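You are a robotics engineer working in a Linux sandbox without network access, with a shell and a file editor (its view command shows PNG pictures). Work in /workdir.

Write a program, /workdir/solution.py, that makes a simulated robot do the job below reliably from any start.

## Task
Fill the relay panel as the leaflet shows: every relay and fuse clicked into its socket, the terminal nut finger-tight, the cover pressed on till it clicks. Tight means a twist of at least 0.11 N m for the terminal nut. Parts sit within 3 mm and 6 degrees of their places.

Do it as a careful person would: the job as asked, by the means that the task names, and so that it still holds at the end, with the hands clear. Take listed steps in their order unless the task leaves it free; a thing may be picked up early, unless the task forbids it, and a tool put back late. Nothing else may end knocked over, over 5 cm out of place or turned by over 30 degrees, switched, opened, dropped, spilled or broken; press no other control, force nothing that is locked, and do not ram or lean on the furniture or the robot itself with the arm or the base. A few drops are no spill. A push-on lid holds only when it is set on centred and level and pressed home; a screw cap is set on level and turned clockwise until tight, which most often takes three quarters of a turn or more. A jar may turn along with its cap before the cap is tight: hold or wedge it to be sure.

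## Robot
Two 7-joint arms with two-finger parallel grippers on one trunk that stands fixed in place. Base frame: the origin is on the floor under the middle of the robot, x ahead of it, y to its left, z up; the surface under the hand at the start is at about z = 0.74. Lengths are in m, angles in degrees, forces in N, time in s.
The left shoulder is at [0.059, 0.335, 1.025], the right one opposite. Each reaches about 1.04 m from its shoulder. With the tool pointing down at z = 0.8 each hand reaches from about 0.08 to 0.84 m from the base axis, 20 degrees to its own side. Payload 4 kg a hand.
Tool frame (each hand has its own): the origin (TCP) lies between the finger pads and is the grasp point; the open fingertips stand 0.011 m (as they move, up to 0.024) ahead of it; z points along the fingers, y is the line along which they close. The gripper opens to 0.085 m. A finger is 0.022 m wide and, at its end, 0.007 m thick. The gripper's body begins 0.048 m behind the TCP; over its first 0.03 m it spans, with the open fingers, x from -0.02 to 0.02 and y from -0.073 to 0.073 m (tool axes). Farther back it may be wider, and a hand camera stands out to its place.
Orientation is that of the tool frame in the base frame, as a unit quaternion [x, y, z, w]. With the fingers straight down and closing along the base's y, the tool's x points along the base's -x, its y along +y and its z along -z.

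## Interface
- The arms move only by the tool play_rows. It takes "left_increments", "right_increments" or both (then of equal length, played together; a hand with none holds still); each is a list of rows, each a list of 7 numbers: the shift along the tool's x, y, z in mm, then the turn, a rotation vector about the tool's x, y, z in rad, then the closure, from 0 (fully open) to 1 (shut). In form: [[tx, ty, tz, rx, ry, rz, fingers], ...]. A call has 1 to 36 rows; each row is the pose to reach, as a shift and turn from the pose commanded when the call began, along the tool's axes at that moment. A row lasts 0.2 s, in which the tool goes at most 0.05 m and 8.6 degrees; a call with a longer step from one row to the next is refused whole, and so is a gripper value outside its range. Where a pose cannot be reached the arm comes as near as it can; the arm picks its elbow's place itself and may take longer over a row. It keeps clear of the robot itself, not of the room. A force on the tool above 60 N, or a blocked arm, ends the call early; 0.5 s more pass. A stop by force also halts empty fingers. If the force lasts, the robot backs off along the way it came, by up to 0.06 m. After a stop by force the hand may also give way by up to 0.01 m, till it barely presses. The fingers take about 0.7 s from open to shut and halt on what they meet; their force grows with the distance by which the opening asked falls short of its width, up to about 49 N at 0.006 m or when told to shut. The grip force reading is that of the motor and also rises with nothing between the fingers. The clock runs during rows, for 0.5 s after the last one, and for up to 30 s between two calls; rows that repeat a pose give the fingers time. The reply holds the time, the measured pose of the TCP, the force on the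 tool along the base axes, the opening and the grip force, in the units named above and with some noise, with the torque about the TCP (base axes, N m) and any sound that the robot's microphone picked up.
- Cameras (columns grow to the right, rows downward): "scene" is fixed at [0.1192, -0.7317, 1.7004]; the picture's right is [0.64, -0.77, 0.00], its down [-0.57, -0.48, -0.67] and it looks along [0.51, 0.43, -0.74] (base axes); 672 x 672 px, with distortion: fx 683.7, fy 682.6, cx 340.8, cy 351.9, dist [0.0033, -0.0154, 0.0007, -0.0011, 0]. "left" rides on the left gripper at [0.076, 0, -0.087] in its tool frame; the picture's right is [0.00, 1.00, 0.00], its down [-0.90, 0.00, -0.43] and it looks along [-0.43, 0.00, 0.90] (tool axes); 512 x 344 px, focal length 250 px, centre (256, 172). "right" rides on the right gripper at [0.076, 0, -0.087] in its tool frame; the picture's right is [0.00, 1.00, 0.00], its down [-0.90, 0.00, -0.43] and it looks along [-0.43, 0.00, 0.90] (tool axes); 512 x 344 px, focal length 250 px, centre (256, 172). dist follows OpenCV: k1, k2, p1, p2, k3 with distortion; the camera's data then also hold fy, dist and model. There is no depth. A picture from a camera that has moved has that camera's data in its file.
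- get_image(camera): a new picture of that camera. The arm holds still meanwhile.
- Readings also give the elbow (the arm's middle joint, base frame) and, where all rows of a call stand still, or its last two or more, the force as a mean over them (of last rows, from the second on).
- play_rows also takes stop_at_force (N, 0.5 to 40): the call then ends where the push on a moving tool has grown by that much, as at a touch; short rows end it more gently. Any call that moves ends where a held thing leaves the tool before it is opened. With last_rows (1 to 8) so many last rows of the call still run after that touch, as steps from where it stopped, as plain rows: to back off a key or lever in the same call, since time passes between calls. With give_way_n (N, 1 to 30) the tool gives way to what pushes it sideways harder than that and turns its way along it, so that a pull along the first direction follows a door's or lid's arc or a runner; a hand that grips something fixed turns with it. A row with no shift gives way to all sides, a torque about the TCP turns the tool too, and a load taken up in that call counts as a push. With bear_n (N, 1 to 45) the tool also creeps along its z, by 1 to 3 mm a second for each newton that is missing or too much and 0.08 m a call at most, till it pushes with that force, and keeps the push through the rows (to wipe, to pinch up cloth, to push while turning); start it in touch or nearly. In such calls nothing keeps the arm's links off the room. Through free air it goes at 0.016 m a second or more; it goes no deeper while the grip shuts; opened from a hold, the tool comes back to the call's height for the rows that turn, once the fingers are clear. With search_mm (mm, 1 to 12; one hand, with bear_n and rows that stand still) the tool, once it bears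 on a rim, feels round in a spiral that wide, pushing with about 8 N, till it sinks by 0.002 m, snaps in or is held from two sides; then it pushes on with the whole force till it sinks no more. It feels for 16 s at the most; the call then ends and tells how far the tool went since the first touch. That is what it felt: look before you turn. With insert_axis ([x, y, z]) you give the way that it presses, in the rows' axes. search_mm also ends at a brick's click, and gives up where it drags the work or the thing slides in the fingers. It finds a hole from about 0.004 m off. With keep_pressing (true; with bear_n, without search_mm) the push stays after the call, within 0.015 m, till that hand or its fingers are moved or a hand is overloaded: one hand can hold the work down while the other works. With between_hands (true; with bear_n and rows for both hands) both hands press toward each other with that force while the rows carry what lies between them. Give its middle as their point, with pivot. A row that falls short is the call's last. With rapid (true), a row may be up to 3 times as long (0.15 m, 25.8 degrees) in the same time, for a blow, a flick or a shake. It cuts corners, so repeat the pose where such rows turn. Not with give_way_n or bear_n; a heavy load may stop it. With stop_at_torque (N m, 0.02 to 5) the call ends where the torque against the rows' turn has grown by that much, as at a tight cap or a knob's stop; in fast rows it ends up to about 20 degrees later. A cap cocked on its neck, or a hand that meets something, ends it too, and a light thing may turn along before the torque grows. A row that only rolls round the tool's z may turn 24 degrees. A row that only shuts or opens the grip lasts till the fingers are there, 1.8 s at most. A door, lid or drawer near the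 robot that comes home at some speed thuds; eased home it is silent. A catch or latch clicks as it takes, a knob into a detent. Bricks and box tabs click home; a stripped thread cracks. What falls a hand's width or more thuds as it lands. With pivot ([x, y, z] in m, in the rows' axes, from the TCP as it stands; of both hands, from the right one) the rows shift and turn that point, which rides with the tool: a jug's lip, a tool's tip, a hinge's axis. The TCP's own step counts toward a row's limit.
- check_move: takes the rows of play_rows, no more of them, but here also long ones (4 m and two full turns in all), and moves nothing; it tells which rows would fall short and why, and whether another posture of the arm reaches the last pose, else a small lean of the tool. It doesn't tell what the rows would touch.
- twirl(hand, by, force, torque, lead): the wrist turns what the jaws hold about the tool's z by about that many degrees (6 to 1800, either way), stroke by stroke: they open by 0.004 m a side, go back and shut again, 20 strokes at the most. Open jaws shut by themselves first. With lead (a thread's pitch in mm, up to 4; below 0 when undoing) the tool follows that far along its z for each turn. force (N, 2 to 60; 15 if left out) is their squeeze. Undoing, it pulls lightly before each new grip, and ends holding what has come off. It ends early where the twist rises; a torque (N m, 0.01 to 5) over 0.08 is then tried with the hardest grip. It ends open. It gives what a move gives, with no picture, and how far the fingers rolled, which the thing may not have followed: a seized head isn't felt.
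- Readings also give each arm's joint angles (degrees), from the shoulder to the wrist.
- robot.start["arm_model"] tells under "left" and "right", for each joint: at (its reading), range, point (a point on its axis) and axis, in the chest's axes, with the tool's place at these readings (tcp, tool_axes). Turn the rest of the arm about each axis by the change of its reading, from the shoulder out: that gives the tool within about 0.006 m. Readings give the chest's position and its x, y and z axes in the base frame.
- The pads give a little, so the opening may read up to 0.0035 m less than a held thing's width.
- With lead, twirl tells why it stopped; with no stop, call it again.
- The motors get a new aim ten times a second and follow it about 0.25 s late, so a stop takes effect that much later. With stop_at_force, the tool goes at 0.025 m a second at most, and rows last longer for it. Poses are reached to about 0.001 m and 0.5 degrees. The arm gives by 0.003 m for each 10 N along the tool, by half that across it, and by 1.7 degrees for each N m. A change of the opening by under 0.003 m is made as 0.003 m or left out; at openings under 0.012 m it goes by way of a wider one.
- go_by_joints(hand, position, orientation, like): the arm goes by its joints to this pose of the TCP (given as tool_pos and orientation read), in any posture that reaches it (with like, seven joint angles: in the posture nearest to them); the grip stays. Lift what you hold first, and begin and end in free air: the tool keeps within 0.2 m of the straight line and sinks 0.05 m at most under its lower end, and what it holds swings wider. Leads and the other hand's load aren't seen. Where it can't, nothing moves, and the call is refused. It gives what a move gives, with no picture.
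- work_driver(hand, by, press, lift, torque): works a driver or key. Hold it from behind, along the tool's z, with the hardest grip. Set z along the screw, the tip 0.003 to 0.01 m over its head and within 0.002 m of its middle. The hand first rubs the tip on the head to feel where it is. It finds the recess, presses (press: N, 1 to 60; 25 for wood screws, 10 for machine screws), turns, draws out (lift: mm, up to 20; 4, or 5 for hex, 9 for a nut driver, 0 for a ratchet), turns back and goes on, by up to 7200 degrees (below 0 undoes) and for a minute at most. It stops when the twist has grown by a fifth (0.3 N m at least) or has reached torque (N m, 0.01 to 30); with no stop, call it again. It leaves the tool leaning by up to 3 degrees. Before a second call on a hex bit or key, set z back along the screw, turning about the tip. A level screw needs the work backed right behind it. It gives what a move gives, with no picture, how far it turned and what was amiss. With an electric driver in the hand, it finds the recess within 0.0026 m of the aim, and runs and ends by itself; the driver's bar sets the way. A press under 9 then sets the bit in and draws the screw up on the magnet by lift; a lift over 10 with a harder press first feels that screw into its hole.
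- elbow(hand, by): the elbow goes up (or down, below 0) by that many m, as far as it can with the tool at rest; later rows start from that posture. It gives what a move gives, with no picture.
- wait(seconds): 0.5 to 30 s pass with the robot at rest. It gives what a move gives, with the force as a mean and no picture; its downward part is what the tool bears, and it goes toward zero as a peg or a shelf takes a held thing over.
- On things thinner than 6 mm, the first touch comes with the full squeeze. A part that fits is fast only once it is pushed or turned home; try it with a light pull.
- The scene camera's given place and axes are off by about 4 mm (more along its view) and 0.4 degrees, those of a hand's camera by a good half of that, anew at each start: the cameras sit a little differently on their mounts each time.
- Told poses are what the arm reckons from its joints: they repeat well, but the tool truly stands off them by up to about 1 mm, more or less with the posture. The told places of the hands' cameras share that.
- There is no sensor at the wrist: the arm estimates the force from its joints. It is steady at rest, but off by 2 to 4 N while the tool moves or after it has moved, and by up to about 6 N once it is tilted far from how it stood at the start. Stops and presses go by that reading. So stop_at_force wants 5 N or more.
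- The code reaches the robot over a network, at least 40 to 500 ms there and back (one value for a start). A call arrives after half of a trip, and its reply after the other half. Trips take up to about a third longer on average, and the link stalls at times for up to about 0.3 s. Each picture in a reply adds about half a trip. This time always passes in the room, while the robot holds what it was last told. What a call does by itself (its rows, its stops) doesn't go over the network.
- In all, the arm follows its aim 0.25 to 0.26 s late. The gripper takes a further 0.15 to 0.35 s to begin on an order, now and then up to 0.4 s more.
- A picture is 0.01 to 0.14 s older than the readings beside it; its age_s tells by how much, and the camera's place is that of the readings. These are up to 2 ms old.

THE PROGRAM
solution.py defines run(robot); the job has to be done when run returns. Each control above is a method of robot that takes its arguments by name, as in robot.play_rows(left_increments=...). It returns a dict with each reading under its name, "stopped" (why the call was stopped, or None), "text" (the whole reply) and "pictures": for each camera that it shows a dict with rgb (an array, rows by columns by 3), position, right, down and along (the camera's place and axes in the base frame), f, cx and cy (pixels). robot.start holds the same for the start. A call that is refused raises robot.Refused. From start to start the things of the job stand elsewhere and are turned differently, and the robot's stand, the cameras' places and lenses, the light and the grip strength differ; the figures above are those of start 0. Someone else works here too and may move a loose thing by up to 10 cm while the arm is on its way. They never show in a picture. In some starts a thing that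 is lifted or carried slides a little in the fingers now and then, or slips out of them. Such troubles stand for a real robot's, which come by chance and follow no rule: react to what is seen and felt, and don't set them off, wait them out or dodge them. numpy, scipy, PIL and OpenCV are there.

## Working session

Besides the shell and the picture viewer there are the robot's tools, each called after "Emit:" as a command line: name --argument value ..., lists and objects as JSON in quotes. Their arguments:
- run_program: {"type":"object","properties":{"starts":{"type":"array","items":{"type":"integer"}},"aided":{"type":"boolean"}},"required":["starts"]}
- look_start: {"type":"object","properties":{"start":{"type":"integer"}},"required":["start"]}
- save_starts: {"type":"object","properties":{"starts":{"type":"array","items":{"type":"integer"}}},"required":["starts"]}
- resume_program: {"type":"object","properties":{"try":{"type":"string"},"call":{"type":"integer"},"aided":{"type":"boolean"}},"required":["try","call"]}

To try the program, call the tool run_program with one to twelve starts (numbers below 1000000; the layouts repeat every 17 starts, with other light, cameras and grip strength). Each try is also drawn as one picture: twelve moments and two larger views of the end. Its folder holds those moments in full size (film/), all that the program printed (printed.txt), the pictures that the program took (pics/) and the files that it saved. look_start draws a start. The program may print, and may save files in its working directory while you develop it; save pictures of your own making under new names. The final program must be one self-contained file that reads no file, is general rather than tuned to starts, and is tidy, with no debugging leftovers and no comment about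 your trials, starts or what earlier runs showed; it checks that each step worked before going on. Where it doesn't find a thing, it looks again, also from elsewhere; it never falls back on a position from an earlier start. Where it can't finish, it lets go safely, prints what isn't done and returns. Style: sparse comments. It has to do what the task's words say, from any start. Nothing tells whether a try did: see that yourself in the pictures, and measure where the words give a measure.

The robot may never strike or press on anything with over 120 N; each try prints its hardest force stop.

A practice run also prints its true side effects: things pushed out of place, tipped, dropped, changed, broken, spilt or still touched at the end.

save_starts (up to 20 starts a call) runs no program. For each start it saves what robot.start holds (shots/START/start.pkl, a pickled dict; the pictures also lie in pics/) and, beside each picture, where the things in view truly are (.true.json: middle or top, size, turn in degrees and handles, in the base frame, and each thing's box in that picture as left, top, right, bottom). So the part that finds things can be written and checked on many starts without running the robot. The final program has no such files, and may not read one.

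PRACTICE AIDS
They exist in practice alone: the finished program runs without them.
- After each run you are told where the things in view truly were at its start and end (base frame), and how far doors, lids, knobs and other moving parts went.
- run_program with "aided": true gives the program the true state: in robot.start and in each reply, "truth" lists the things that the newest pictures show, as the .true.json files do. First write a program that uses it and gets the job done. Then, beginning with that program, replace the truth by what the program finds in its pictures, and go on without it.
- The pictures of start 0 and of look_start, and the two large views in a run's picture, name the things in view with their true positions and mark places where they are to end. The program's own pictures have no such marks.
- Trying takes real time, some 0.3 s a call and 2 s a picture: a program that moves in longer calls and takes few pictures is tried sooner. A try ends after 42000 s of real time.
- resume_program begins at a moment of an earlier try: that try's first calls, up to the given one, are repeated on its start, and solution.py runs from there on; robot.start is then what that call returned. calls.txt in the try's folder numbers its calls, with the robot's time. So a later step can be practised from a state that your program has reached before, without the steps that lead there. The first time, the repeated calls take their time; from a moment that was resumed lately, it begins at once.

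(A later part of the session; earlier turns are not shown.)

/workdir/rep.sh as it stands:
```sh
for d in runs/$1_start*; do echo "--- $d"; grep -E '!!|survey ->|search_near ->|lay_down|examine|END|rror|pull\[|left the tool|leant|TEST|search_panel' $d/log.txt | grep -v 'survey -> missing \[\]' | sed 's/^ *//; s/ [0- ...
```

View /workdir/o.png

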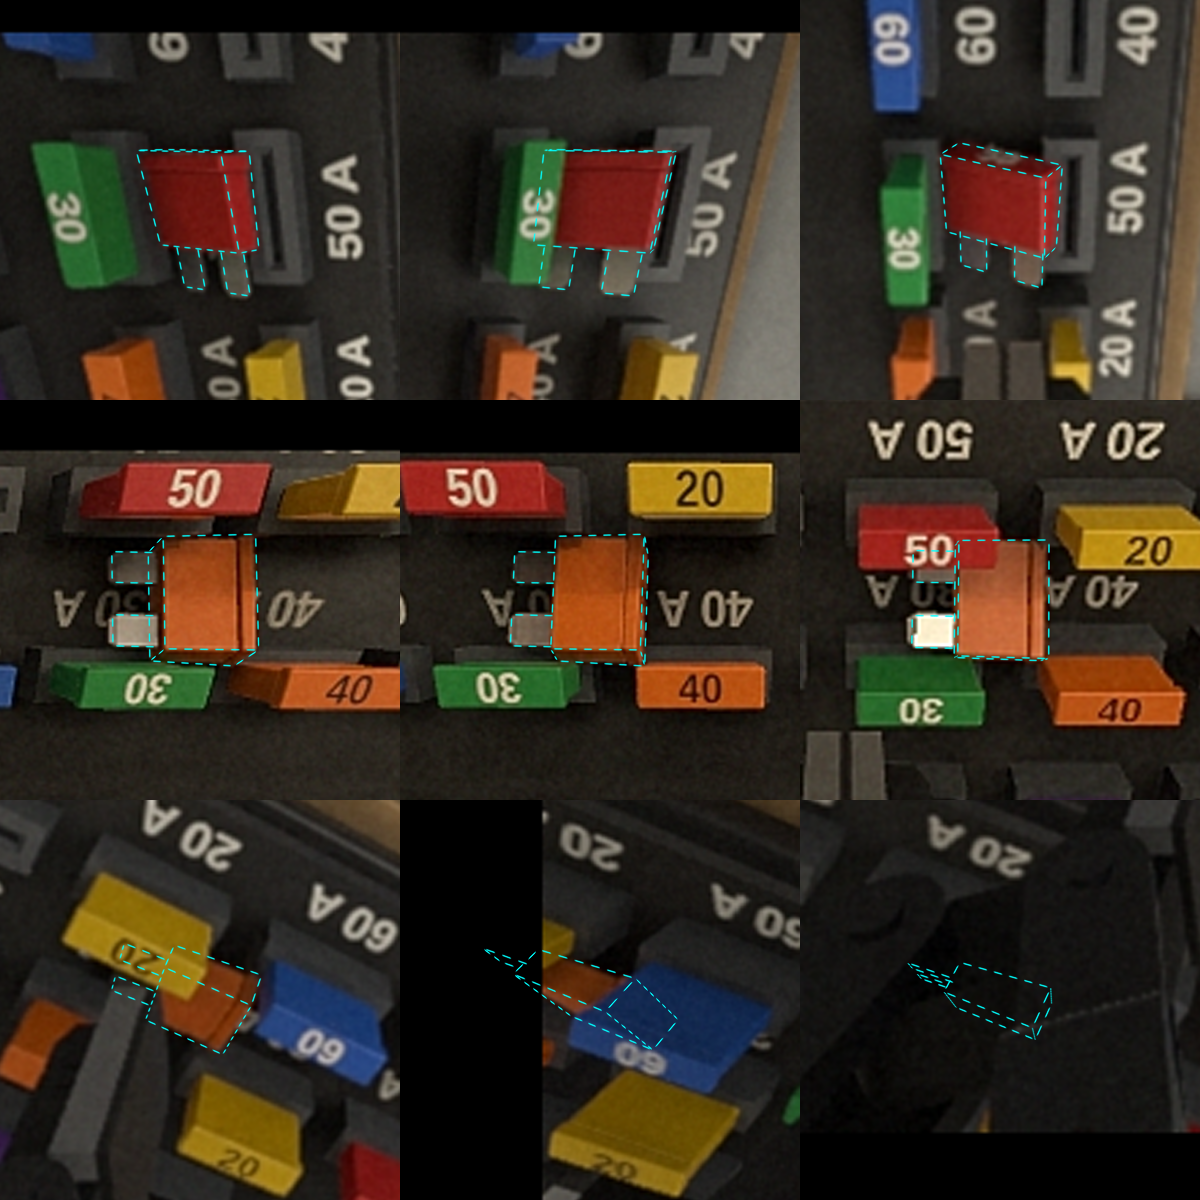

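```bash
cd /workdir && show(){ awk -v a=$2 -v b=$3 '$1>=a && $1<=b' runs/019_start$1/log.txt | grep -v 'heard\|search_near \[' | sed 's/^ *//; s/ [0-9.]* */ /; s/Setback: //' | cut -c1-${4:-150}; }; declare -f show > show.sh; show 15 355 380; echo ...; show 15 440 625 | grep -v 'plan ->.*c[0-9]\.[0-9] w28 o44' | head -70
```

```text
357 723.0   plan -> black relay at [0.459 0.002 0.753] q0.53 tilt91 err [ 0.7  0.4 -1.1] t90 left pass c0.9 w28 o44 lean1
361 729.8   close_on -> 28.1 F[0.9 1.1 2.4]
363 732.5  hand_over left
370 749.1   measure_load -> black relay at [0.46  0.003 0.81 ] q0.42 tilt43 err [ 0.3  0.1 -0.8] t45 in hand [-4.1  0.  17.2] 88.3
370 749.1  !! the black relay cannot be handed over as it is held.
370 749.1  hand_over left
373 754.0  !! the black relay cannot be handed over as it is held.
373 754.0  hand_over left
374 754.0  !! the black relay cannot be handed over as it is held.
374 754.0  lay_down left
379 766.2  plan -> black relay at [ 0.468 -0.     0.755] q0.42 tilt90 err [  8.1  -3.4 -57. ] t45 left pass c0.9 w28 o44 lean0
379 766.2  pick black relay
...
442 872.6  search_panel -> ['black relay at [ 0.662 -0.089  0.791] q0.13 tilt2 err [  0.1   0.5 -11.3] t180']
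442 872.6  pick black relay
448 891.1   close_on -> 28.4 F[-1.2  0.3  0.4]
450 893.8  insert right
452 895.1    note moved=0.8438 by=0
452 895.1   line_up -> correction [ 0.3  0.5 -0. ]
455 901.9   feel -> short 1.3 [ 0.8 -0.1  1. ]
456 918.8   wiggle_in -> off [-2.6 -2.4  0.4] F[1.1 1.4 7.5]
457 923.2   shove -> off [ 0.3 -1.4 -0.8] F[-1.5  0.3  3.7]
459 927.3  !! the black relay did not click home.
459 927.3  examine right
459 927.3   note height=0.9
466 943.4   measure_load -> black relay at [ 0.461 -0.004  0.814] q0.33 tilt135 err [ 0.6 -0.  -0.4] t135 in hand [-0.3  0.  20.6] 172.3
466 943.4  hand_over right
470 951.4   REFUSED go_by_joints it found no way there; nothing moved
472 955.6   REFUSED go_by_joints it found no way there; nothing moved
474 958.0   REFUSED go_by_joints it found no way there; nothing moved
475 958.0   REFUSED go_by_joints it found no way there; nothing moved
477 959.7   REFUSED go_by_joints it found no way there; nothing moved
485 966.7   measure_load -> black relay at [ 0.461 -0.006  0.911] q0.22 tilt100 err [-0.3 -0.6 -1.4] t100 in hand [ 0.2  0.  20.4] 175.0
491 986.8   close_on -> 28.1 F[-0.1  4.1  3.5]
495 989.1   measure_load -> black relay at [ 0.461 -0.005  0.91 ] q0.37 tilt100 err [-0.   0.7  0.2] t100 in hand [-1.1  0.  22.8] 17.1
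496 990.5  insert left
497 994.8    note detour=[ 0.72 -0.04  0.87]
497 994.8    note detour=[0.44 0.25 0.88]
497 994.8  !! the left arm finds no clear way.
497 994.8  insert left
497 994.8    note detour=[ 0.72 -0.04  0.87]
497 994.8    note detour=[0.44 0.25 0.88]
497 994.8  !! the left arm finds no clear way.
497 994.8  lay_down left
497 994.8   note height=0.93
504 fit ==== grey relay
504 pick grey relay
515 close_on -> 28.1 F[-0.3  3.9  2.4]
517 hand_over left
518 . go_by_joints stopped (left hand): the held thing left the tool; the commanded pose is now the measured one
518 !! the grey relay slipped out of the left hand.
527 search_near -> missing []
527 pick grey relay
538 close_on -> 28.1 F[0.1 2.1 3.1]
540 hand_over left
541 REFUSED go_by_joints it found no way there; nothing moved
549 measure_load -> grey relay at [0.46  0.002 0.831] q0.41 tilt43 err [ 0.2 -0.6 -0.6] t45 in hand [-5.1  0.  17. ] 87.9
553 close_on -> 28.4 F[-0.7  0.9  1.8]
557 measure_load -> grey relay at [0.46  0.003 0.831] q0.33 tilt43 err [ 0.4  0.2 -0. ] t45 in hand [ 0.5  0.  21.5] 0.1
558 insert right
561 note moved=1.3028 by=0
561 line_up -> correction [ 0.4 -0.1 -0. ]
564 feel -> short 8.8 [-0.1  0.1  8.8]
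565 wiggle_in -> off [-1.4 -2.  -0.2] F[-2.3  2.   1.6]
568 fit ==== black relay
568 pick black relay
580 close_on -> 28.1 F[-0.7  2.5  2.1]
582 hand_over left
589 measure_load -> black relay at [0.46  0.003 0.811] q0.34 tilt42 err [ 0.1 -0.3 -1.3] t44 in hand [-4.5  0.  17.4] 87.0
589 !! the black relay cannot be handed over as it is held.
589 hand_over left
592 !! the black relay cannot be handed over as it is held.
592 hand_over left
593 !! the black relay cannot be handed over as it is held.
593 lay_down left
598 pick black relay
609 close_on -> 28.1 F[-1.2  1.8  2.3]
611 hand_over left
617 measure_load -> black relay at [0.459 0.003 0.811] q0.44 tilt43 err [-0.6  0.1 -0.9] t45 in hand [-4.3  0.  17. ] 88.1
617 !! the black relay cannot be handed over as it is held.
617 hand_over left
620 !! the black relay cannot be handed over as it is held.
620 hand_over left
```

```bash
cd /workdir && . ./show.sh; show 16 1440 1590 190
```

```text
1440 fetch_cover -> cover at [ 0.758 -0.444  0.776] q0.00 tilt1
1440 fetch_cover cover at [ 0.758 -0.444  0.776] q0.00 tilt1
1450 close_on -> 13.9 F[-2.5  1.2 -0.7]
1452 press_on right
1452 note height=0.93
1456 note moved=1.4065 by=[-0.5005 -0.5476 -0.2672 -0.1741  0.2903 -0.1702]
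1456 line_up -> correction [  0.   0. -15.]
1459 feel -> short 1.6 [ 0.6 -1.3 -0.6]
1460 shove -> off [ 0.6 -0.6 -1. ] F[-1.8 -0.3  0.9]
1461 feel -> short 1.2 [-0.7  0.1 -1. ]
1462 !! the cover did not click home.
1462 press_on right
1463 note moved=1.3635 by=[-0.5009 -0.2218 -0.1363  0.1504  0.2368 -0.705 ]
1463 line_up -> correction [  0.   0. -15.]
1466 feel -> short 3.3 [ 0.3 -0.1  3.3]
1467 shove -> off [ 0.5 -0.   3.2] F[-1.8 -0.3 -0.1]
1469 !! the cover did not click home.
1469 press_on right
1470 note moved=1.907 by=[-0.6736 -0.67    0.0234  0.2866  0.0978 -0.3995]
1470 line_up -> correction [  0.   0. -15.]
1473 feel -> short 3.3 [-0.1 -0.2  3.3]
1474 shove -> off [ 0.  -0.3  3.2] F[-0.7  0.6  0.1]
1475 feel -> short 1.3 [-0.9 -0.4 -0.9]
1476 !! the cover did not click home.
1476 lay_down right
1476 note height=0.93
1481 feel -> short 1.2 [-0.4 -0.4  1.1]
1483 fetch_cover cover at [ 0.758 -0.453  0.777] q0.00 tilt1
1494 close_on -> 13.9 F[-2.2  0.6 -0.8]
1496 press_on right
1496 note height=0.93
1500 note moved=2.1141 by=[-0.6981 -0.5884 -0.3809 -0.3741 -0.3239 -0.1678]
1500 line_up -> correction [  0.   0. -15.]
1504 shove -> off [ 1.  -0.3 -1.5] F[-3.  -1.   0.6]
1505 feel -> short 1.8 [-1.4  0.3 -1.1]
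1506 !! the cover did not click home.
1506 press_on right
1507 note moved=3.2168 by=[-1.1255 -1.1113 -0.319  -0.1516 -0.2406  0.1447]
1507 line_up -> correction [  0.   0. -15.]
1511 shove -> off [ 0.7 -0.7 -1.8] F[-1.8 -0.5  1.5]
1512 feel -> short 2.3 [-2.   0.9 -0.8]
1513 !! the cover did not click home.
1513 press_on right
1514 note moved=2.2007 by=[-0.7865 -0.558  -0.375  -0.3524 -0.3676  0.0234]
1514 line_up -> correction [  0.   0. -15.]
1517 feel -> short 3.0 [-0.4  0.4  2.9]
1518 shove -> off [0.2 0.3 1.1] F[-0.2  0.6 -2.8]
1519 feel -> short 2.3 [-2.1  0.2  1. ]
1520 !! the cover did not click home.
1520 lay_down right
1520 note height=0.93
1525 feel -> short 1.6 [-0.8 -0.7  1.1]
1527 fetch_cover cover at [ 0.758 -0.453  0.777] q0.00 tilt1
1538 close_on -> 13.9 F[-1.6  0.1  0.1]
1540 press_on right
1540 note height=0.93
1541 !! the cover slipped out of the right hand.
1541 fetch_cover None
1553 note cover=[ 0.7149 -0.4539  0.8062] quality=0.5973 tilt=0.4524
1563 close_on -> 13.9 F[-2.5  0.3 -0.1]
1565 press_on right
1565 note height=0.93
1569 note moved=2.15 by=[-0.7045 -0.9281  0.1684  0.0171  0.055  -0.1841]
1569 line_up -> correction [  0.  -0. -15.]
1573 shove -> off [ 1.2  0.8 -0.5] F[-2.8  0.1  1.1]
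1574 feel -> short 1.9 [-1.4 -0.6 -1.2]
1575 !! the cover did not click home.
1575 press_on right
1576 note moved=3.2373 by=[-1.7763 -0.8181  0.0044 -0.0234  0.3791 -0.1592]
1576 line_up -> correction [  0.  -0. -15.]
1579 feel -> short 2.9 [-0.6 -0.5  2.8]
1580 shove -> off [ 0.8 -0.3 -0.9] F[-1.7  1.6  1.3]
1581 feel -> short 7.1 [-1.3  0.  -7. ]
1582 shove -> off [ 1.1  0.3 -2.9] F[-4.2  0.4 -0.1]
1585 !! All parts are in, the nut is tight and the cover is on.
1587 END [ 0.6684 -0.1101] [([0.642, -0.222, 0.794], -91.0, 0)]
```

```bash
cd /workdir && ls && wc src/*.py && cat build.py show.sh rep.sh
```

```text
a.txt
b.txt
ba.py
build.py
data
dev.py
e1.py
e2.py
ed.py
exp.py
exp_drop.py
o.png
pics
rep.sh
replay.py
runs
shots
show.sh
solution.py
src
src_bak1
src_bak2
src_bak3
src_bak4
src_bak5
start0
t.py
t1.py
t2.py
t3.py
t4.py
t5.py
v
vw.py
   158    679   4637 src/a_geometry.py
    94    509   4089 src/b_arm.py
   126    631   5565 src/c_rig.py
   347   2378  18488 src/d_view.py
    28    203   1503 src/dev_survey.py
   281   1988  14168 src/e_things.py
   102    750   5641 src/explore_base.py
   404   3079  20895 src/f_plan.py
   136    833   7172 src/g_bench.py
   155    770   7262 src/h_job.py
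   397   2089  19001 src/i_steps.py
   126   1098   8756 src/z_dev.py
  2354  15007 117177 total
import glob,sys,re
final='final' in sys.argv
s=''.join(open(f).read() for f in sorted(glob.glob('/workdir/src/[a-y]_*.py' if final else '/workdir/src/[a-z]_*.py')))
if final: s=''.join(l for l in s.splitlines(True) if not l.rstrip().endswith('# dev'))
for a in sys.argv[1:]:
    if '=' in a:
        k=a.split('=')[0]; s,n=re.subn(rf'(?m)^{k} = .*$',a.replace('=',' = ',1),s); assert n==1
compile(s,'solution.py','exec'); open('/workdir/solution.py','w').write(s); print(len(s.splitlines()),'lines')
show () 
{ 
    awk -v a=$2 -v b=$3 '$1>=a && $1<=b' runs/019_start$1/log.txt | grep -v 'heard\|search_near \[' | sed 's/^ *//; s/ [0-9.]* */ /; s/Setback: //' | cut -c1-${4:-150}
}
for d in runs/$1_start*; do echo "--- $d"; grep -E '!!|survey ->|search_near ->|lay_down|examine|END|rror|pull\[|left the tool|leant|TEST|search_panel' $d/log.txt | grep -v 'survey -> missing \[\]' | sed 's/^ *//; s/ [0-9.]* */ /; s/Setback: //' | cut -c1-${2:-130} | uniq -f1 -c | sed 's/^ *1 //; s/^ *\([0-9]*\) \([0-9]* \)/\1x \2/' | head -${3:-14}; done
```

```bash
cd /workdir && cat src/f_plan.py
```

```text
# ---------------------------------------------------------------- keeping clear

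TABLE_TOP = (shift(z=TABLE), [box(3000, 3000, (-500, 0))])
HAND_POINTS = np.vstack([skin(b, 16 * MM) for b in HAND_BOXES])


class Solids:
    """Boxes to keep clear of, from a list of (pose, boxes)."""

    def __init__(self, things):
        boxes = [(T, b) for T, group in things for b in group]
        self.R = np.array([T[:3, :3] for T, _ in boxes])
        self.centre = np.array([apply(T, b.mean(0)) for T, b in boxes])
        self.half = np.array([(b[1] - b[0]) / 2 for _, b in boxes])

    def distances(self, points, which=slice(None)):
        over = np.abs((points - self.centre[which, None]) @ self.R[which]) - self.half[which, None]
        return np.linalg.norm(np.maximum(over, 0), axis=2) + np.minimum(over.max(2), 0)

    def clearance(self, points, most=0.03):
        middle = (points.min(0) + points.max(0)) / 2
        near = self.distances(middle[None])[:, 0] < np.linalg.norm(points - middle, axis=1).max() + most
        return min(most, self.distances(points, near).min()) if near.any() else most

    def admit(self, T, width, tips=MM, rest=5 * MM, spare=0.0):
        """Whether a hand at this pose stays this far from the boxes, its fingertips taken wider by the spare."""
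        pads, links = finger_points(round(width, 3), spare)
        return all(self.clearance(apply(T, points), margin + MM) >= margin
                   for points, margin in ((pads, tips), (links, (tips + rest) / 2), (HAND_POINTS, rest)))


@functools.lru_cache(None)
def finger_points(width, spare):
    boxes = finger_boxes(width)
    pads = [skin(b + np.array([[-1, -1, 0], [1, 1, 0]]) * spare, 4 * MM) for b in boxes[0::4] + boxes[1::4]]
    return np.vstack(pads), np.vstack([skin(b, 9 * MM) for b in boxes[2::4] + boxes[3::4]])


def hand(T, width):
    return T, HAND_BOXES + finger_boxes(width)


def is_clear(solids, arm, poses):
    """Whether a hand and its load pass through these poses; they may come near things only at the ends."""
    groups = [*finger_points(round(arm.width, 3), 0.0), HAND_POINTS]
    groups += [apply(arm.load.T, arm.load.kind.skin)] if arm.load else []
    rooms = (min(solids.clearance(apply(T, points)) for points in groups) for T in [poses[0], poses[-1], *poses[1:-1]])
    first, last = next(rooms), next(rooms)
    way = np.cumsum([np.dot(gap(A, B), (1, MM)) for A, B in zip(poses, poses[1:])])
    needed = np.minimum(0.02, np.minimum(first + 0.15 * way, last + 0.15 * (way[-1] - way))) - 2 * MM
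    return all(room >= max(need, min(first, last, 2 * MM) - MM) for room, need in zip(rooms, needed))


def straight(A, B):
    return [A, *between(A, B, 0.015)]


def joint_path(arm, start, end):
    """The poses of a move by the joints, or None if it sags or strays."""
    count = max(2, math.ceil(np.abs(end - start).max() / 0.05))
    poses = [arm.forward(q)[0] for q in np.linspace(start, end, count + 1)]
    places = np.array([T[:3, 3] for T in poses])
    strays = np.linalg.norm(places - np.linspace(places[0], places[-1], count + 1), axis=1).max() > 0.18
    return None if strays or places[:, 2].min() < places[[0, -1], 2].min() - 0.04 else poses


def raised(T, height):
    rise = max(0.0, height - T[2, 3])
    return shift(-rise * ramp(T[0, 3], 0.55, 0.8) * 0.6, 0, rise) @ T


def sighting(eye, yaw, lean=0.0, toward=0.0):
    """The pose of a hand that points down, but for a lean, with its camera at this place."""
    R = Rotation.from_rotvec(np.cross(heading(toward), UP) * math.radians(lean)).as_matrix() @ axes(-UP, heading(yaw))
    return pose(R, np.array(eye) - R @ CAMERA_AT)


def survey_poses(arm):
    s = arm.sign
    return [sighting((x, s * y, z), s * yaw, lean, s * toward) for x, y, z, yaw, lean, toward in [
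        (0.40, 0.40, 1.08, -170, 0, 0), (0.38, 0.12, 1.08, -170, 0, 0), (0.56, 0.05, 1.05, -150, 25, 0),
        (0.58, 0.36, 1.07, -170, 25, 0), (0.56, 0.42, 1.08, -90, 0, 0), (0.56, 0.22, 1.08, -90, 0, 0),
        (0.56, 0.02, 1.08, -90, 0, 0), (0.52, 0.08, 1.08, 0, 0, 0), (0.54, 0.40, 1.08, 0, 0, 0),
        (0.58, 0.36, 1.08, 90, 0, 0), (0.56, 0.14, 1.0, 90, 0, 0)]]


def panel_poses(arm, panel):
    eyes = [(55, y, 0) for y in (-95, 0, 95)] + [(-55, y, -165 * arm.sign) for y in (95, 0, -95)]
    return [sighting(apply(panel, (x * MM, y * MM, 0.225)), yaw) for x, y, yaw in eyes]


def viewpoints(arm, hover, point, solids, width, count=2, scale=1.0):
    """Poses near a hover pose from which the hand's camera sees a point from other sides."""
    q, options, chosen = arm.solve(hover), [], [hover]
    for x, y, z in itertools.product((0, -40, -75), (-70, -35, 0, 35, 70), (0, -35)):
        T = hover @ shift(x * scale * MM, y * scale * MM, z * MM)
        T[2, 3] = max(T[2, 3], hover[2, 3] - 0.01)
        eye = apply(T, CAMERA_AT)
        ray = (point - eye) @ T[:3, :3] @ CAMERA_AXES
        if ((np.abs(ray[:2]) < ray[2] * np.array([0.8, 0.52])).all() and solids.admit(T, width, 0.015, 0.012)
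                and solids.clearance(np.linspace(point, eye, 20)[2:]) > 0 and arm.solve(T, q) is not None):
            options.append(T)
    for _ in range(min(count, len(options))):
        chosen.append(max(options, key=lambda T: min(angle(*(apply(A, CAMERA_AT) - point for A in (T, C))) for C in chosen)))
    return chosen[::-1]


# ---------------------------------------------------------------- grips

STATION = np.array([0.46, 0.0, TABLE + 0.07])
HOVER = 70 * MM
DRAG_COST = 10
LEAST_SHARE = 0.65
# how far each finger stands off the part, the spare room around it, and what so tight a fit costs
ROOM = [(8 * MM, 2.5 * MM, 0.0), (5 * MM, 1.5 * MM, 0.5), (3 * MM, 0.5 * MM, 1.3), (2 * MM, 0.0, 2.2)]


@dataclass(eq=False)
class Grip:
    """A tool pose in a part's frame, and what it is for: "seat", "pass" to the other hand, or "move".

    With a pull it is no grip but a place for the shut fingertips: "low" or "high" behind the part, or on its "top"."""
    F: np.ndarray
    width: float
    purpose: str
    cost: float = 0.0
    opening: float = OPEN
    arm: Arm = None
    pull: np.ndarray = None


def jaw_frames(kind):
    """Frames in a part whose y is a line that the jaws can close along, with the width there."""
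    size = kind.body[1] - kind.body[0]
    yaws = (0, 45, 90, 135) if kind is NUT else (0, 90)
    frames = [(shift(*kind.middle) @ turn("z", yaw), size[0 if yaw else 1]) for yaw in yaws]
    lengthwise = shift(z=size[2] - kind.length / 2) @ turn("x", 90), kind.length
    return frames + [lengthwise] * (kind in (RELAY, FUSE))


def squared(part, width, slack=0.0):
    """A part's pose in the tool frame once jaws at this opening have centred it; None if it cannot be that wide."""
    frames = [A for A, size in jaw_frames(part.kind)
              if -2.5 * MM < width - size < 2 * MM + slack and abs((part.T @ A)[1, 1]) > 0.7]
    if not frames:
        return None
    A = max(frames, key=lambda A: abs((part.T @ A)[1, 1]))
    J = part.T @ A
    R = Rotation.align_vectors([[0, np.sign(J[1, 1]), 0]], [J[:3, 1]])[0].as_matrix()
    return pose(R @ J[:3, :3], J[:3, 3] * (1, 0, 1)) @ inv(shift(*NUT.middle) if part.kind is NUT else A)


def pad_area(kind, F, width):
    """How much of the part's body lies between the pads, in square mm; none if a pad would miss the blades' ends."""
    def covered(points):
        local = apply(inv(F), points)
        return local[(np.abs(local[:, 0]) < 11 * MM) & (local[:, 2] < tip(width) - 1.5 * MM), 0]

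    if abs(F[2, 1]) > 0.7 and np.ptp(np.r_[covered(kind.prongs), kind.middle @ F[:3, 0] - F[:3, 3] @ F[:3, 0]]) < 9 * MM:
        return 0.0
    return len(covered(kind.filling)) / len(kind.filling) * np.prod(kind.body[1] - kind.body[0]) / width / MM ** 2


def top_grips(kind, yaws):
    """Grips from the top by which a part can be seated, the straightest first."""
    hold, reach = {FUSE: (14, 9), RELAY: (18, 8), NUT: (14, 6)}[kind]
    for pitch, yaw in itertools.product((0,) if kind is NUT else (0, 4, -4, 8, -8, 12, -12, 17, -17, 22, -22), yaws):
        width = 2 * kind.body[1, 0 if yaw % 180 else 1]
        beyond = (reach - 9 * math.sin(math.radians(abs(pitch)))) * MM
        F = shift(z=hold * MM) @ turn("z", yaw) @ turn("y", pitch) @ DOWN @ shift(z=beyond - tip(width))
        yield Grip(F, width, "seat", (pitch / 10) ** 2)


def side_grips(part):
    """All grips from roughly above, with their costs."""
    kind, grips = part.kind, []
    tipped = max(0, angle(part.T[:3, 2], UP) - 50)
    for frame, width in jaw_frames(kind):
        passable = kind is not NUT and 20 * MM < width < 30 * MM
        slant = 90 - angle((part.T @ frame)[:3, 1], UP)
        for pitch, share in itertools.product(range(-180, 180, 10), (0, 0.5, 1)):
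            skew = share * slant
            if abs(skew) > 35 or (share and abs(skew) < 4):
                continue
            A = frame @ turn("y", pitch) @ DOWN
            A = min((A @ turn("x", s * skew) for s in (1, -1)), key=lambda B: abs((part.T @ B)[2, 1]))
            lean = angle((part.T @ A)[:3, 2], -UP)
            if lean > 56:
                continue
            blades = -np.sign(A[2, 0]) if abs(A[2, 0]) > 0.3 else 0
            passing = passable and abs(pitch) >= 80 and abs(skew) < 9
            for side, depth in itertools.product((-5, 0, 5), (9, 6, 4, 2.5, 1, -0.5, -2, -4)):
                F = A @ shift(side * MM, 0, depth * MM - tip(width))
                area = pad_area(kind, F, width)
                if area < 18:
                    continue
                cost = (lean / 32) ** 2 + 65 / area + (skew / 11) ** 2 + 0.02 * abs(depth - 6)
                cost += (kind is NUT) * max(0, abs(pitch) - tipped) / 12
                cost += 0.05 * abs(side - 5 * blades) + ((abs(pitch) - 95) / 70) ** 2 if passing else 0.03 * abs(side)
                for flip in (0, 180):
                    turned = F @ turn("z", flip)
                    grips.append(Grip(turned, width, "pass" if passing else "move", cost + 0.8 * (passing and turned[2, 0] > 0.3)))
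    return grips


def pinches(part):
    """Upright grips in all directions, by whatever corners stand out: good enough to move a flat part out of a gap."""
    for yaw, side, depth in itertools.product(range(0, 360, 10), (-5, 0, 5), (6, 4, 2.5) if part.kind is FUSE else ()):
        A = inv(part.T) @ downward(part.at, yaw) @ shift(side * MM, 0, depth * MM)
        x, y, z = apply(inv(A), part.kind.skin).T
        caught = y[(np.abs(x) < 12 * MM) & (z < 0)]
        width = np.ptp(caught)
        yield Grip(A @ shift(0, caught.min() + width / 2, -tip(width)), width, "move", 2.4 + 0.05 * (abs(side) - depth))


def seating(arm, F, width, seat, solids):
    """The tool pose that puts a part so held on its seat, or None."""
    options = []
    for flip in (0, 180) if angle(F[:3, 2], -UP) < 28 else ():
        T = seat @ turn("z", flip) @ F
        q = arm.solve(shift(z=0.05) @ T)
        if q is not None and abs(q[6]) < 2.8 and solids.admit(T, width + 4 * MM, 0.5 * MM):
            options.append((abs(q[6]) + 0.5 * abs(q[6] - arm.q[6]), T))
    return min(options, key=lambda option: option[0])[1] if options else None


def meeting(solids, *poses):
    """Poses of hands that point at the origin, moved to the lowest point over the station where they have room."""
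    for rise in np.arange(0, 0.13, 0.02):
        placed = [shift(*STATION + rise * UP) @ T @ shift(z=-20 * MM) for T in poses]
        if all(solids.admit(T, 0.05, 0.035, 0.02) for T in placed):
            break
    return placed


def presenting(arm, F, solids):
    """The pose in which a hand with this grip offers the part's top to the other hand."""
    apart = np.clip(angle(F[:3, 2], -UP), 80, 150)
    lean = turn("x", -arm.sign * apart / 2)
    T = max((lean @ turn("z", yaw) @ DOWN for yaw in (90, -90)), key=lambda T: (T @ inv(F))[:3, 2] @ (0, -arm.sign, 1))
    return meeting(solids, T, pose(axes(-(T @ inv(F))[:3, 2], (1, 0, 0))))[0]


def taking(arm, part, giver, seat, solids):
    """The grip by which an arm takes a part from the giver's hand (pose, opening) and can seat it, or None."""
    closing = (inv(part.T) @ giver[0])[:3, 1]
    yaws = (0, 180) if abs(closing[0]) > abs(closing[1]) else (90, 270)
    if part.kind is FUSE and yaws != (0, 180):
        return None
    other = Solids([hand(*giver)])
    for grip in top_grips(part.kind, yaws):
        grip.opening = grip.width + 16 * MM
        for shallower in (0, 3 * MM, 6 * MM):
            F = grip.F @ shift(z=-shallower)
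            T = part.T @ F
            if not (other.admit(T, grip.opening, 1.8 * MM, 3 * MM) and other.admit(T, grip.width, 1.8 * MM, 3 * MM)):
                continue
            q, grip.F = arm.solve(T), F
            if (q is not None and abs(q[6]) < 2.6 and arm.solve(T @ shift(z=-0.05)) is not None
                    and solids.admit(T, grip.opening) and seating(arm, F, grip.width, seat, solids) is not None):
                return grip
            break
    return None


def reachable(grip, part, arm, solids):
    """Fills in the arm and the widest opening with which it gets to this grip; False if there is none."""
    T = part.T @ grip.F
    if not arm.in_range(T) or not solids.admit(T, grip.width, 1.2 * MM):
        return False
    if grip.purpose == "move" and not solids.admit(T, LEAST_SHARE * grip.width, -MM):
        return False
    for stand_off, spare, cost in ROOM:
        opening = grip.width + 2 * stand_off
        if all(solids.admit(T @ shift(z=-back), opening, 1.2 * MM, spare=spare) for back in (0, 0.02, 0.045, HOVER)):
            q = arm.solve(T)
            if q is None or abs(q[6]) > 2.85 or arm.solve(T @ shift(z=-HOVER), q) is None:
                return False
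            grip.arm, grip.opening, grip.cost = arm, opening, grip.cost + cost
            return True
    return False


def times_tried(T, poses):
    return sum(np.linalg.norm(A[:3, 3] - T[:3, 3]) < 0.02 and abs(np.sum(A[:3, 1:3] * T[:3, 1:3], 0)).min() > 0.94
               for A in poses)


def choose_grip(arms, part, seat, solids, failed=()):
    """The best grip on a loose part on its way to a seat (None: just out of the way), or None."""
    kind, extra = part.kind, {}
    from_top = list(top_grips(kind, {FUSE: (0, 180), RELAY: (0, 90, 180, 270), NUT: range(0, 360, 45)}[kind]))
    for arm in arms:
        seats = (g.cost for g in from_top if seat is not None and seating(arm, g.F, g.width, seat, solids) is not None)
        extra[arm] = min(next(seats, np.inf), 9)
    options, sideways = [], [*side_grips(part), *pinches(part)]
    for arm, other in (arms, arms[::-1]):
        far = np.linalg.norm((part.at - arm.shoulder)[:2]) + 30 * max(0.0, -arm.sign * part.at[1] - 0.2)
        for grip in sideways:
            options.append(replace(grip, purpose="move", arm=arm, cost=grip.cost + far + 4.5))
            if grip.purpose == "pass" and extra[other] < 9:
                options.append(replace(grip, arm=arm, cost=grip.cost + far + extra[other]))
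        if extra[arm] < 9 and part.T[2, 2] > 0.6:
            options += [replace(grip, arm=arm, cost=grip.cost + far) for grip in from_top]
    for grip in options:
        T = part.T @ grip.F
        grip.cost += 0.07 * (3 - np.sum(grip.arm.aim[:3, :3] * T[:3, :3]))
        grip.cost += 2 * times_tried(T, failed)
    best = None
    for grip in sorted(options, key=lambda grip: grip.cost):
        if best and grip.cost >= best.cost:
            break
        if not reachable(grip, part, grip.arm, solids) or (best and grip.cost >= best.cost):
            continue
        if grip.purpose == "seat" and kind is not NUT and seating(grip.arm, grip.F, grip.width, seat, solids) is None:
            continue
        if grip.purpose == "pass":
            T = presenting(grip.arm, grip.F, solids)
            held = replace(part, T=T @ inv(grip.F) @ shift(z=-2 * MM))
            if grip.arm.solve(T) is None or not taking(arms[arms[0] is grip.arm], held, (T, grip.width), seat, solids):
                continue
        best = grip
    return best


def pulls(part, things, yaw):
    """Shifts that slide a part to a place with more room or nearer to the robot, the best first."""
    points, options = apply(part.T, part.kind.skin) + 3 * MM * UP, []
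    least = min(things.clearance(points), 0) - 2 * MM
    for direction, length in itertools.product(range(0, 360, 30), (0.025, 0.045, 0.08, 0.13)):
        pull = heading(yaw + direction) * length
        x, y, _ = end = part.at + pull
        if 0.3 < x < max(0.79, part.at[0]) and all(things.clearance(points + share * pull) > least
                                                   for share in np.linspace(0.1, 1, 10)):
            room = min(things.distances(end[None]).min(), 0.05)
            options.append((room - 0.12 * length - 0.5 * max(0, x - 0.73) - 0.5 * max(0, abs(y) - 0.4), pull))
    return [pull for _, pull in sorted(options, key=lambda option: -option[0])]


def dragging(arms, part, pull, levels, solids, failed):
    """The way to move a part by a pull with the shut fingertips at one of these levels, or None."""
    points, way = apply(part.T, part.kind.tips), unit(pull)
    low, top = np.sort(apply(part.T, corners(part.kind.body))[:, 2])[[0, -1]]
    heights = {"low": low + 3 * MM, "high": top - 4.5 * MM, "top": top}
    for lean, level, aside, arm, yaw in itertools.product(range(0, 51, 10), levels, (0, 30, -30), arms, (90, -90, 0, 180)):
        T = sighting(part.at, bearing(pull) + yaw, lean, bearing(part.at - arm.shoulder) + aside)
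        tips = rectangle(11, 7, tip(0) / MM) @ T[:3, :3].T
        T[:3, 3] = np.r_[part.at[:2], heights[level]] - tips[tips[:, 2] < tips[:, 2].min() + 2 * MM].mean(0)
        if level != "top":
            pads = apply(T, finger_points(0.0, 0.0)[0])
            T[:3, 3] -= way * ((pads[pads[:, 2] < top + 2 * MM] @ way).max() - (points @ way).min() + 2.5 * MM)
        path = [*(shift(*share * pull) @ T for share in np.linspace(0, 1, 6)), T @ shift(z=-0.03), T @ shift(z=-HOVER)]
        if times_tried(T, failed) or not all(arm.in_range(A) and solids.admit(A, 0.0, 1.5 * MM) for A in path):
            continue
        q = arm.solve(T)
        if q is not None and abs(q[6]) < 2.6 and all(arm.solve(A, q) is not None for A in path):
            return Grip(inv(part.T) @ T, 0.0, level, DRAG_COST, 0.0, arm, pull)
    return None


def resting(arm, spot, solids):
    """The tool pose that lets the hand's load rest at a spot, lying flat (the nut: standing), or None."""
    part = arm.load
    axis = part.T[:3, 2]
    if part.kind is NUT:
        up = axis if axis[2] < -0.4 else np.cross(axis, (0, 1, 0)) * -np.sign(axis[0] + 1e-9)
    else:
        faces = part.T[:3, :2].T if part.kind is RELAY else part.T[:3, 1:2].T
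        up = min(np.r_[faces, -faces], key=lambda face: face[2])
    lean = math.radians(min(angle(up, -UP), 50))
    up = math.sin(lean) * unit(up * (1, 1, 0)) - math.cos(lean) * UP
    points = np.vstack([apply(part.T, part.kind.tips), HAND_POINTS,
                        *(corners(b) for width in (arm.span, arm.span + 0.012) for b in finger_boxes(width))])
    options = []
    for yaw in range(0, 360, 30):
        T = turn("z", yaw) @ pose(axes(up, (0, 1, 0.1)).T)
        T[:3, 3] = spot - apply(T, part.at) * (1, 1, 0) + (1.5 * MM - apply(T, points)[:, 2].min()) * UP
        q = arm.solve(T)
        if q is not None and arm.solve(shift(z=0.05) @ T, q) is not None and solids.admit(T, arm.span + 0.012, 0.0, MM):
            options.append((np.abs(q - arm.q).max() + 0.5 * abs(q[6]), T))
    return min(options, key=lambda option: option[0])[1] if options else None


def cover_grip(arms, cover, seat, solids):
    """A grip on the cover's handle: straight, to seat it, or else askew, to move it nearer. None if there is none."""
    width = 2 * COVER.body[1, 1]
    for skew, pitch in sorted(itertools.product(range(-30, 31, 6), range(-30, 31, 6)), key=lambda a: 6 * abs(a[0]) + abs(a[1])):
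        options = []
        for arm, flip in itertools.product(arms, (0, 180)):
            height = 57 * MM + 0.011 * abs(math.sin(math.radians(pitch))) + 0.026 * abs(math.sin(math.radians(skew)))
            F = shift(z=height) @ turn("z", flip) @ turn("y", pitch) @ turn("x", skew) @ DOWN @ shift(z=-tip(width))
            T = cover.T @ F
            q = arm.solve(T)
            if q is None or abs(q[6]) > 2.85 or arm.solve(T @ shift(z=-0.1), q) is None or not solids.admit(T, 0.04, 0.0):
                continue
            seats = not skew and seating(arm, F, width, seat, solids) is not None
            cost = 10 * (not seats) + 3 * np.linalg.norm(cover.at - arm.shoulder) + 0.2 * abs(q[6])
            lifts = seats or (not skew and cover.T[2, 3] > TABLE + 6 * MM)
            options.append(Grip(F, width, "seat" if lifts else "move", cost, 0.04, arm))
        if options:
            return min(options, key=lambda grip: grip.cost)
    return None
```

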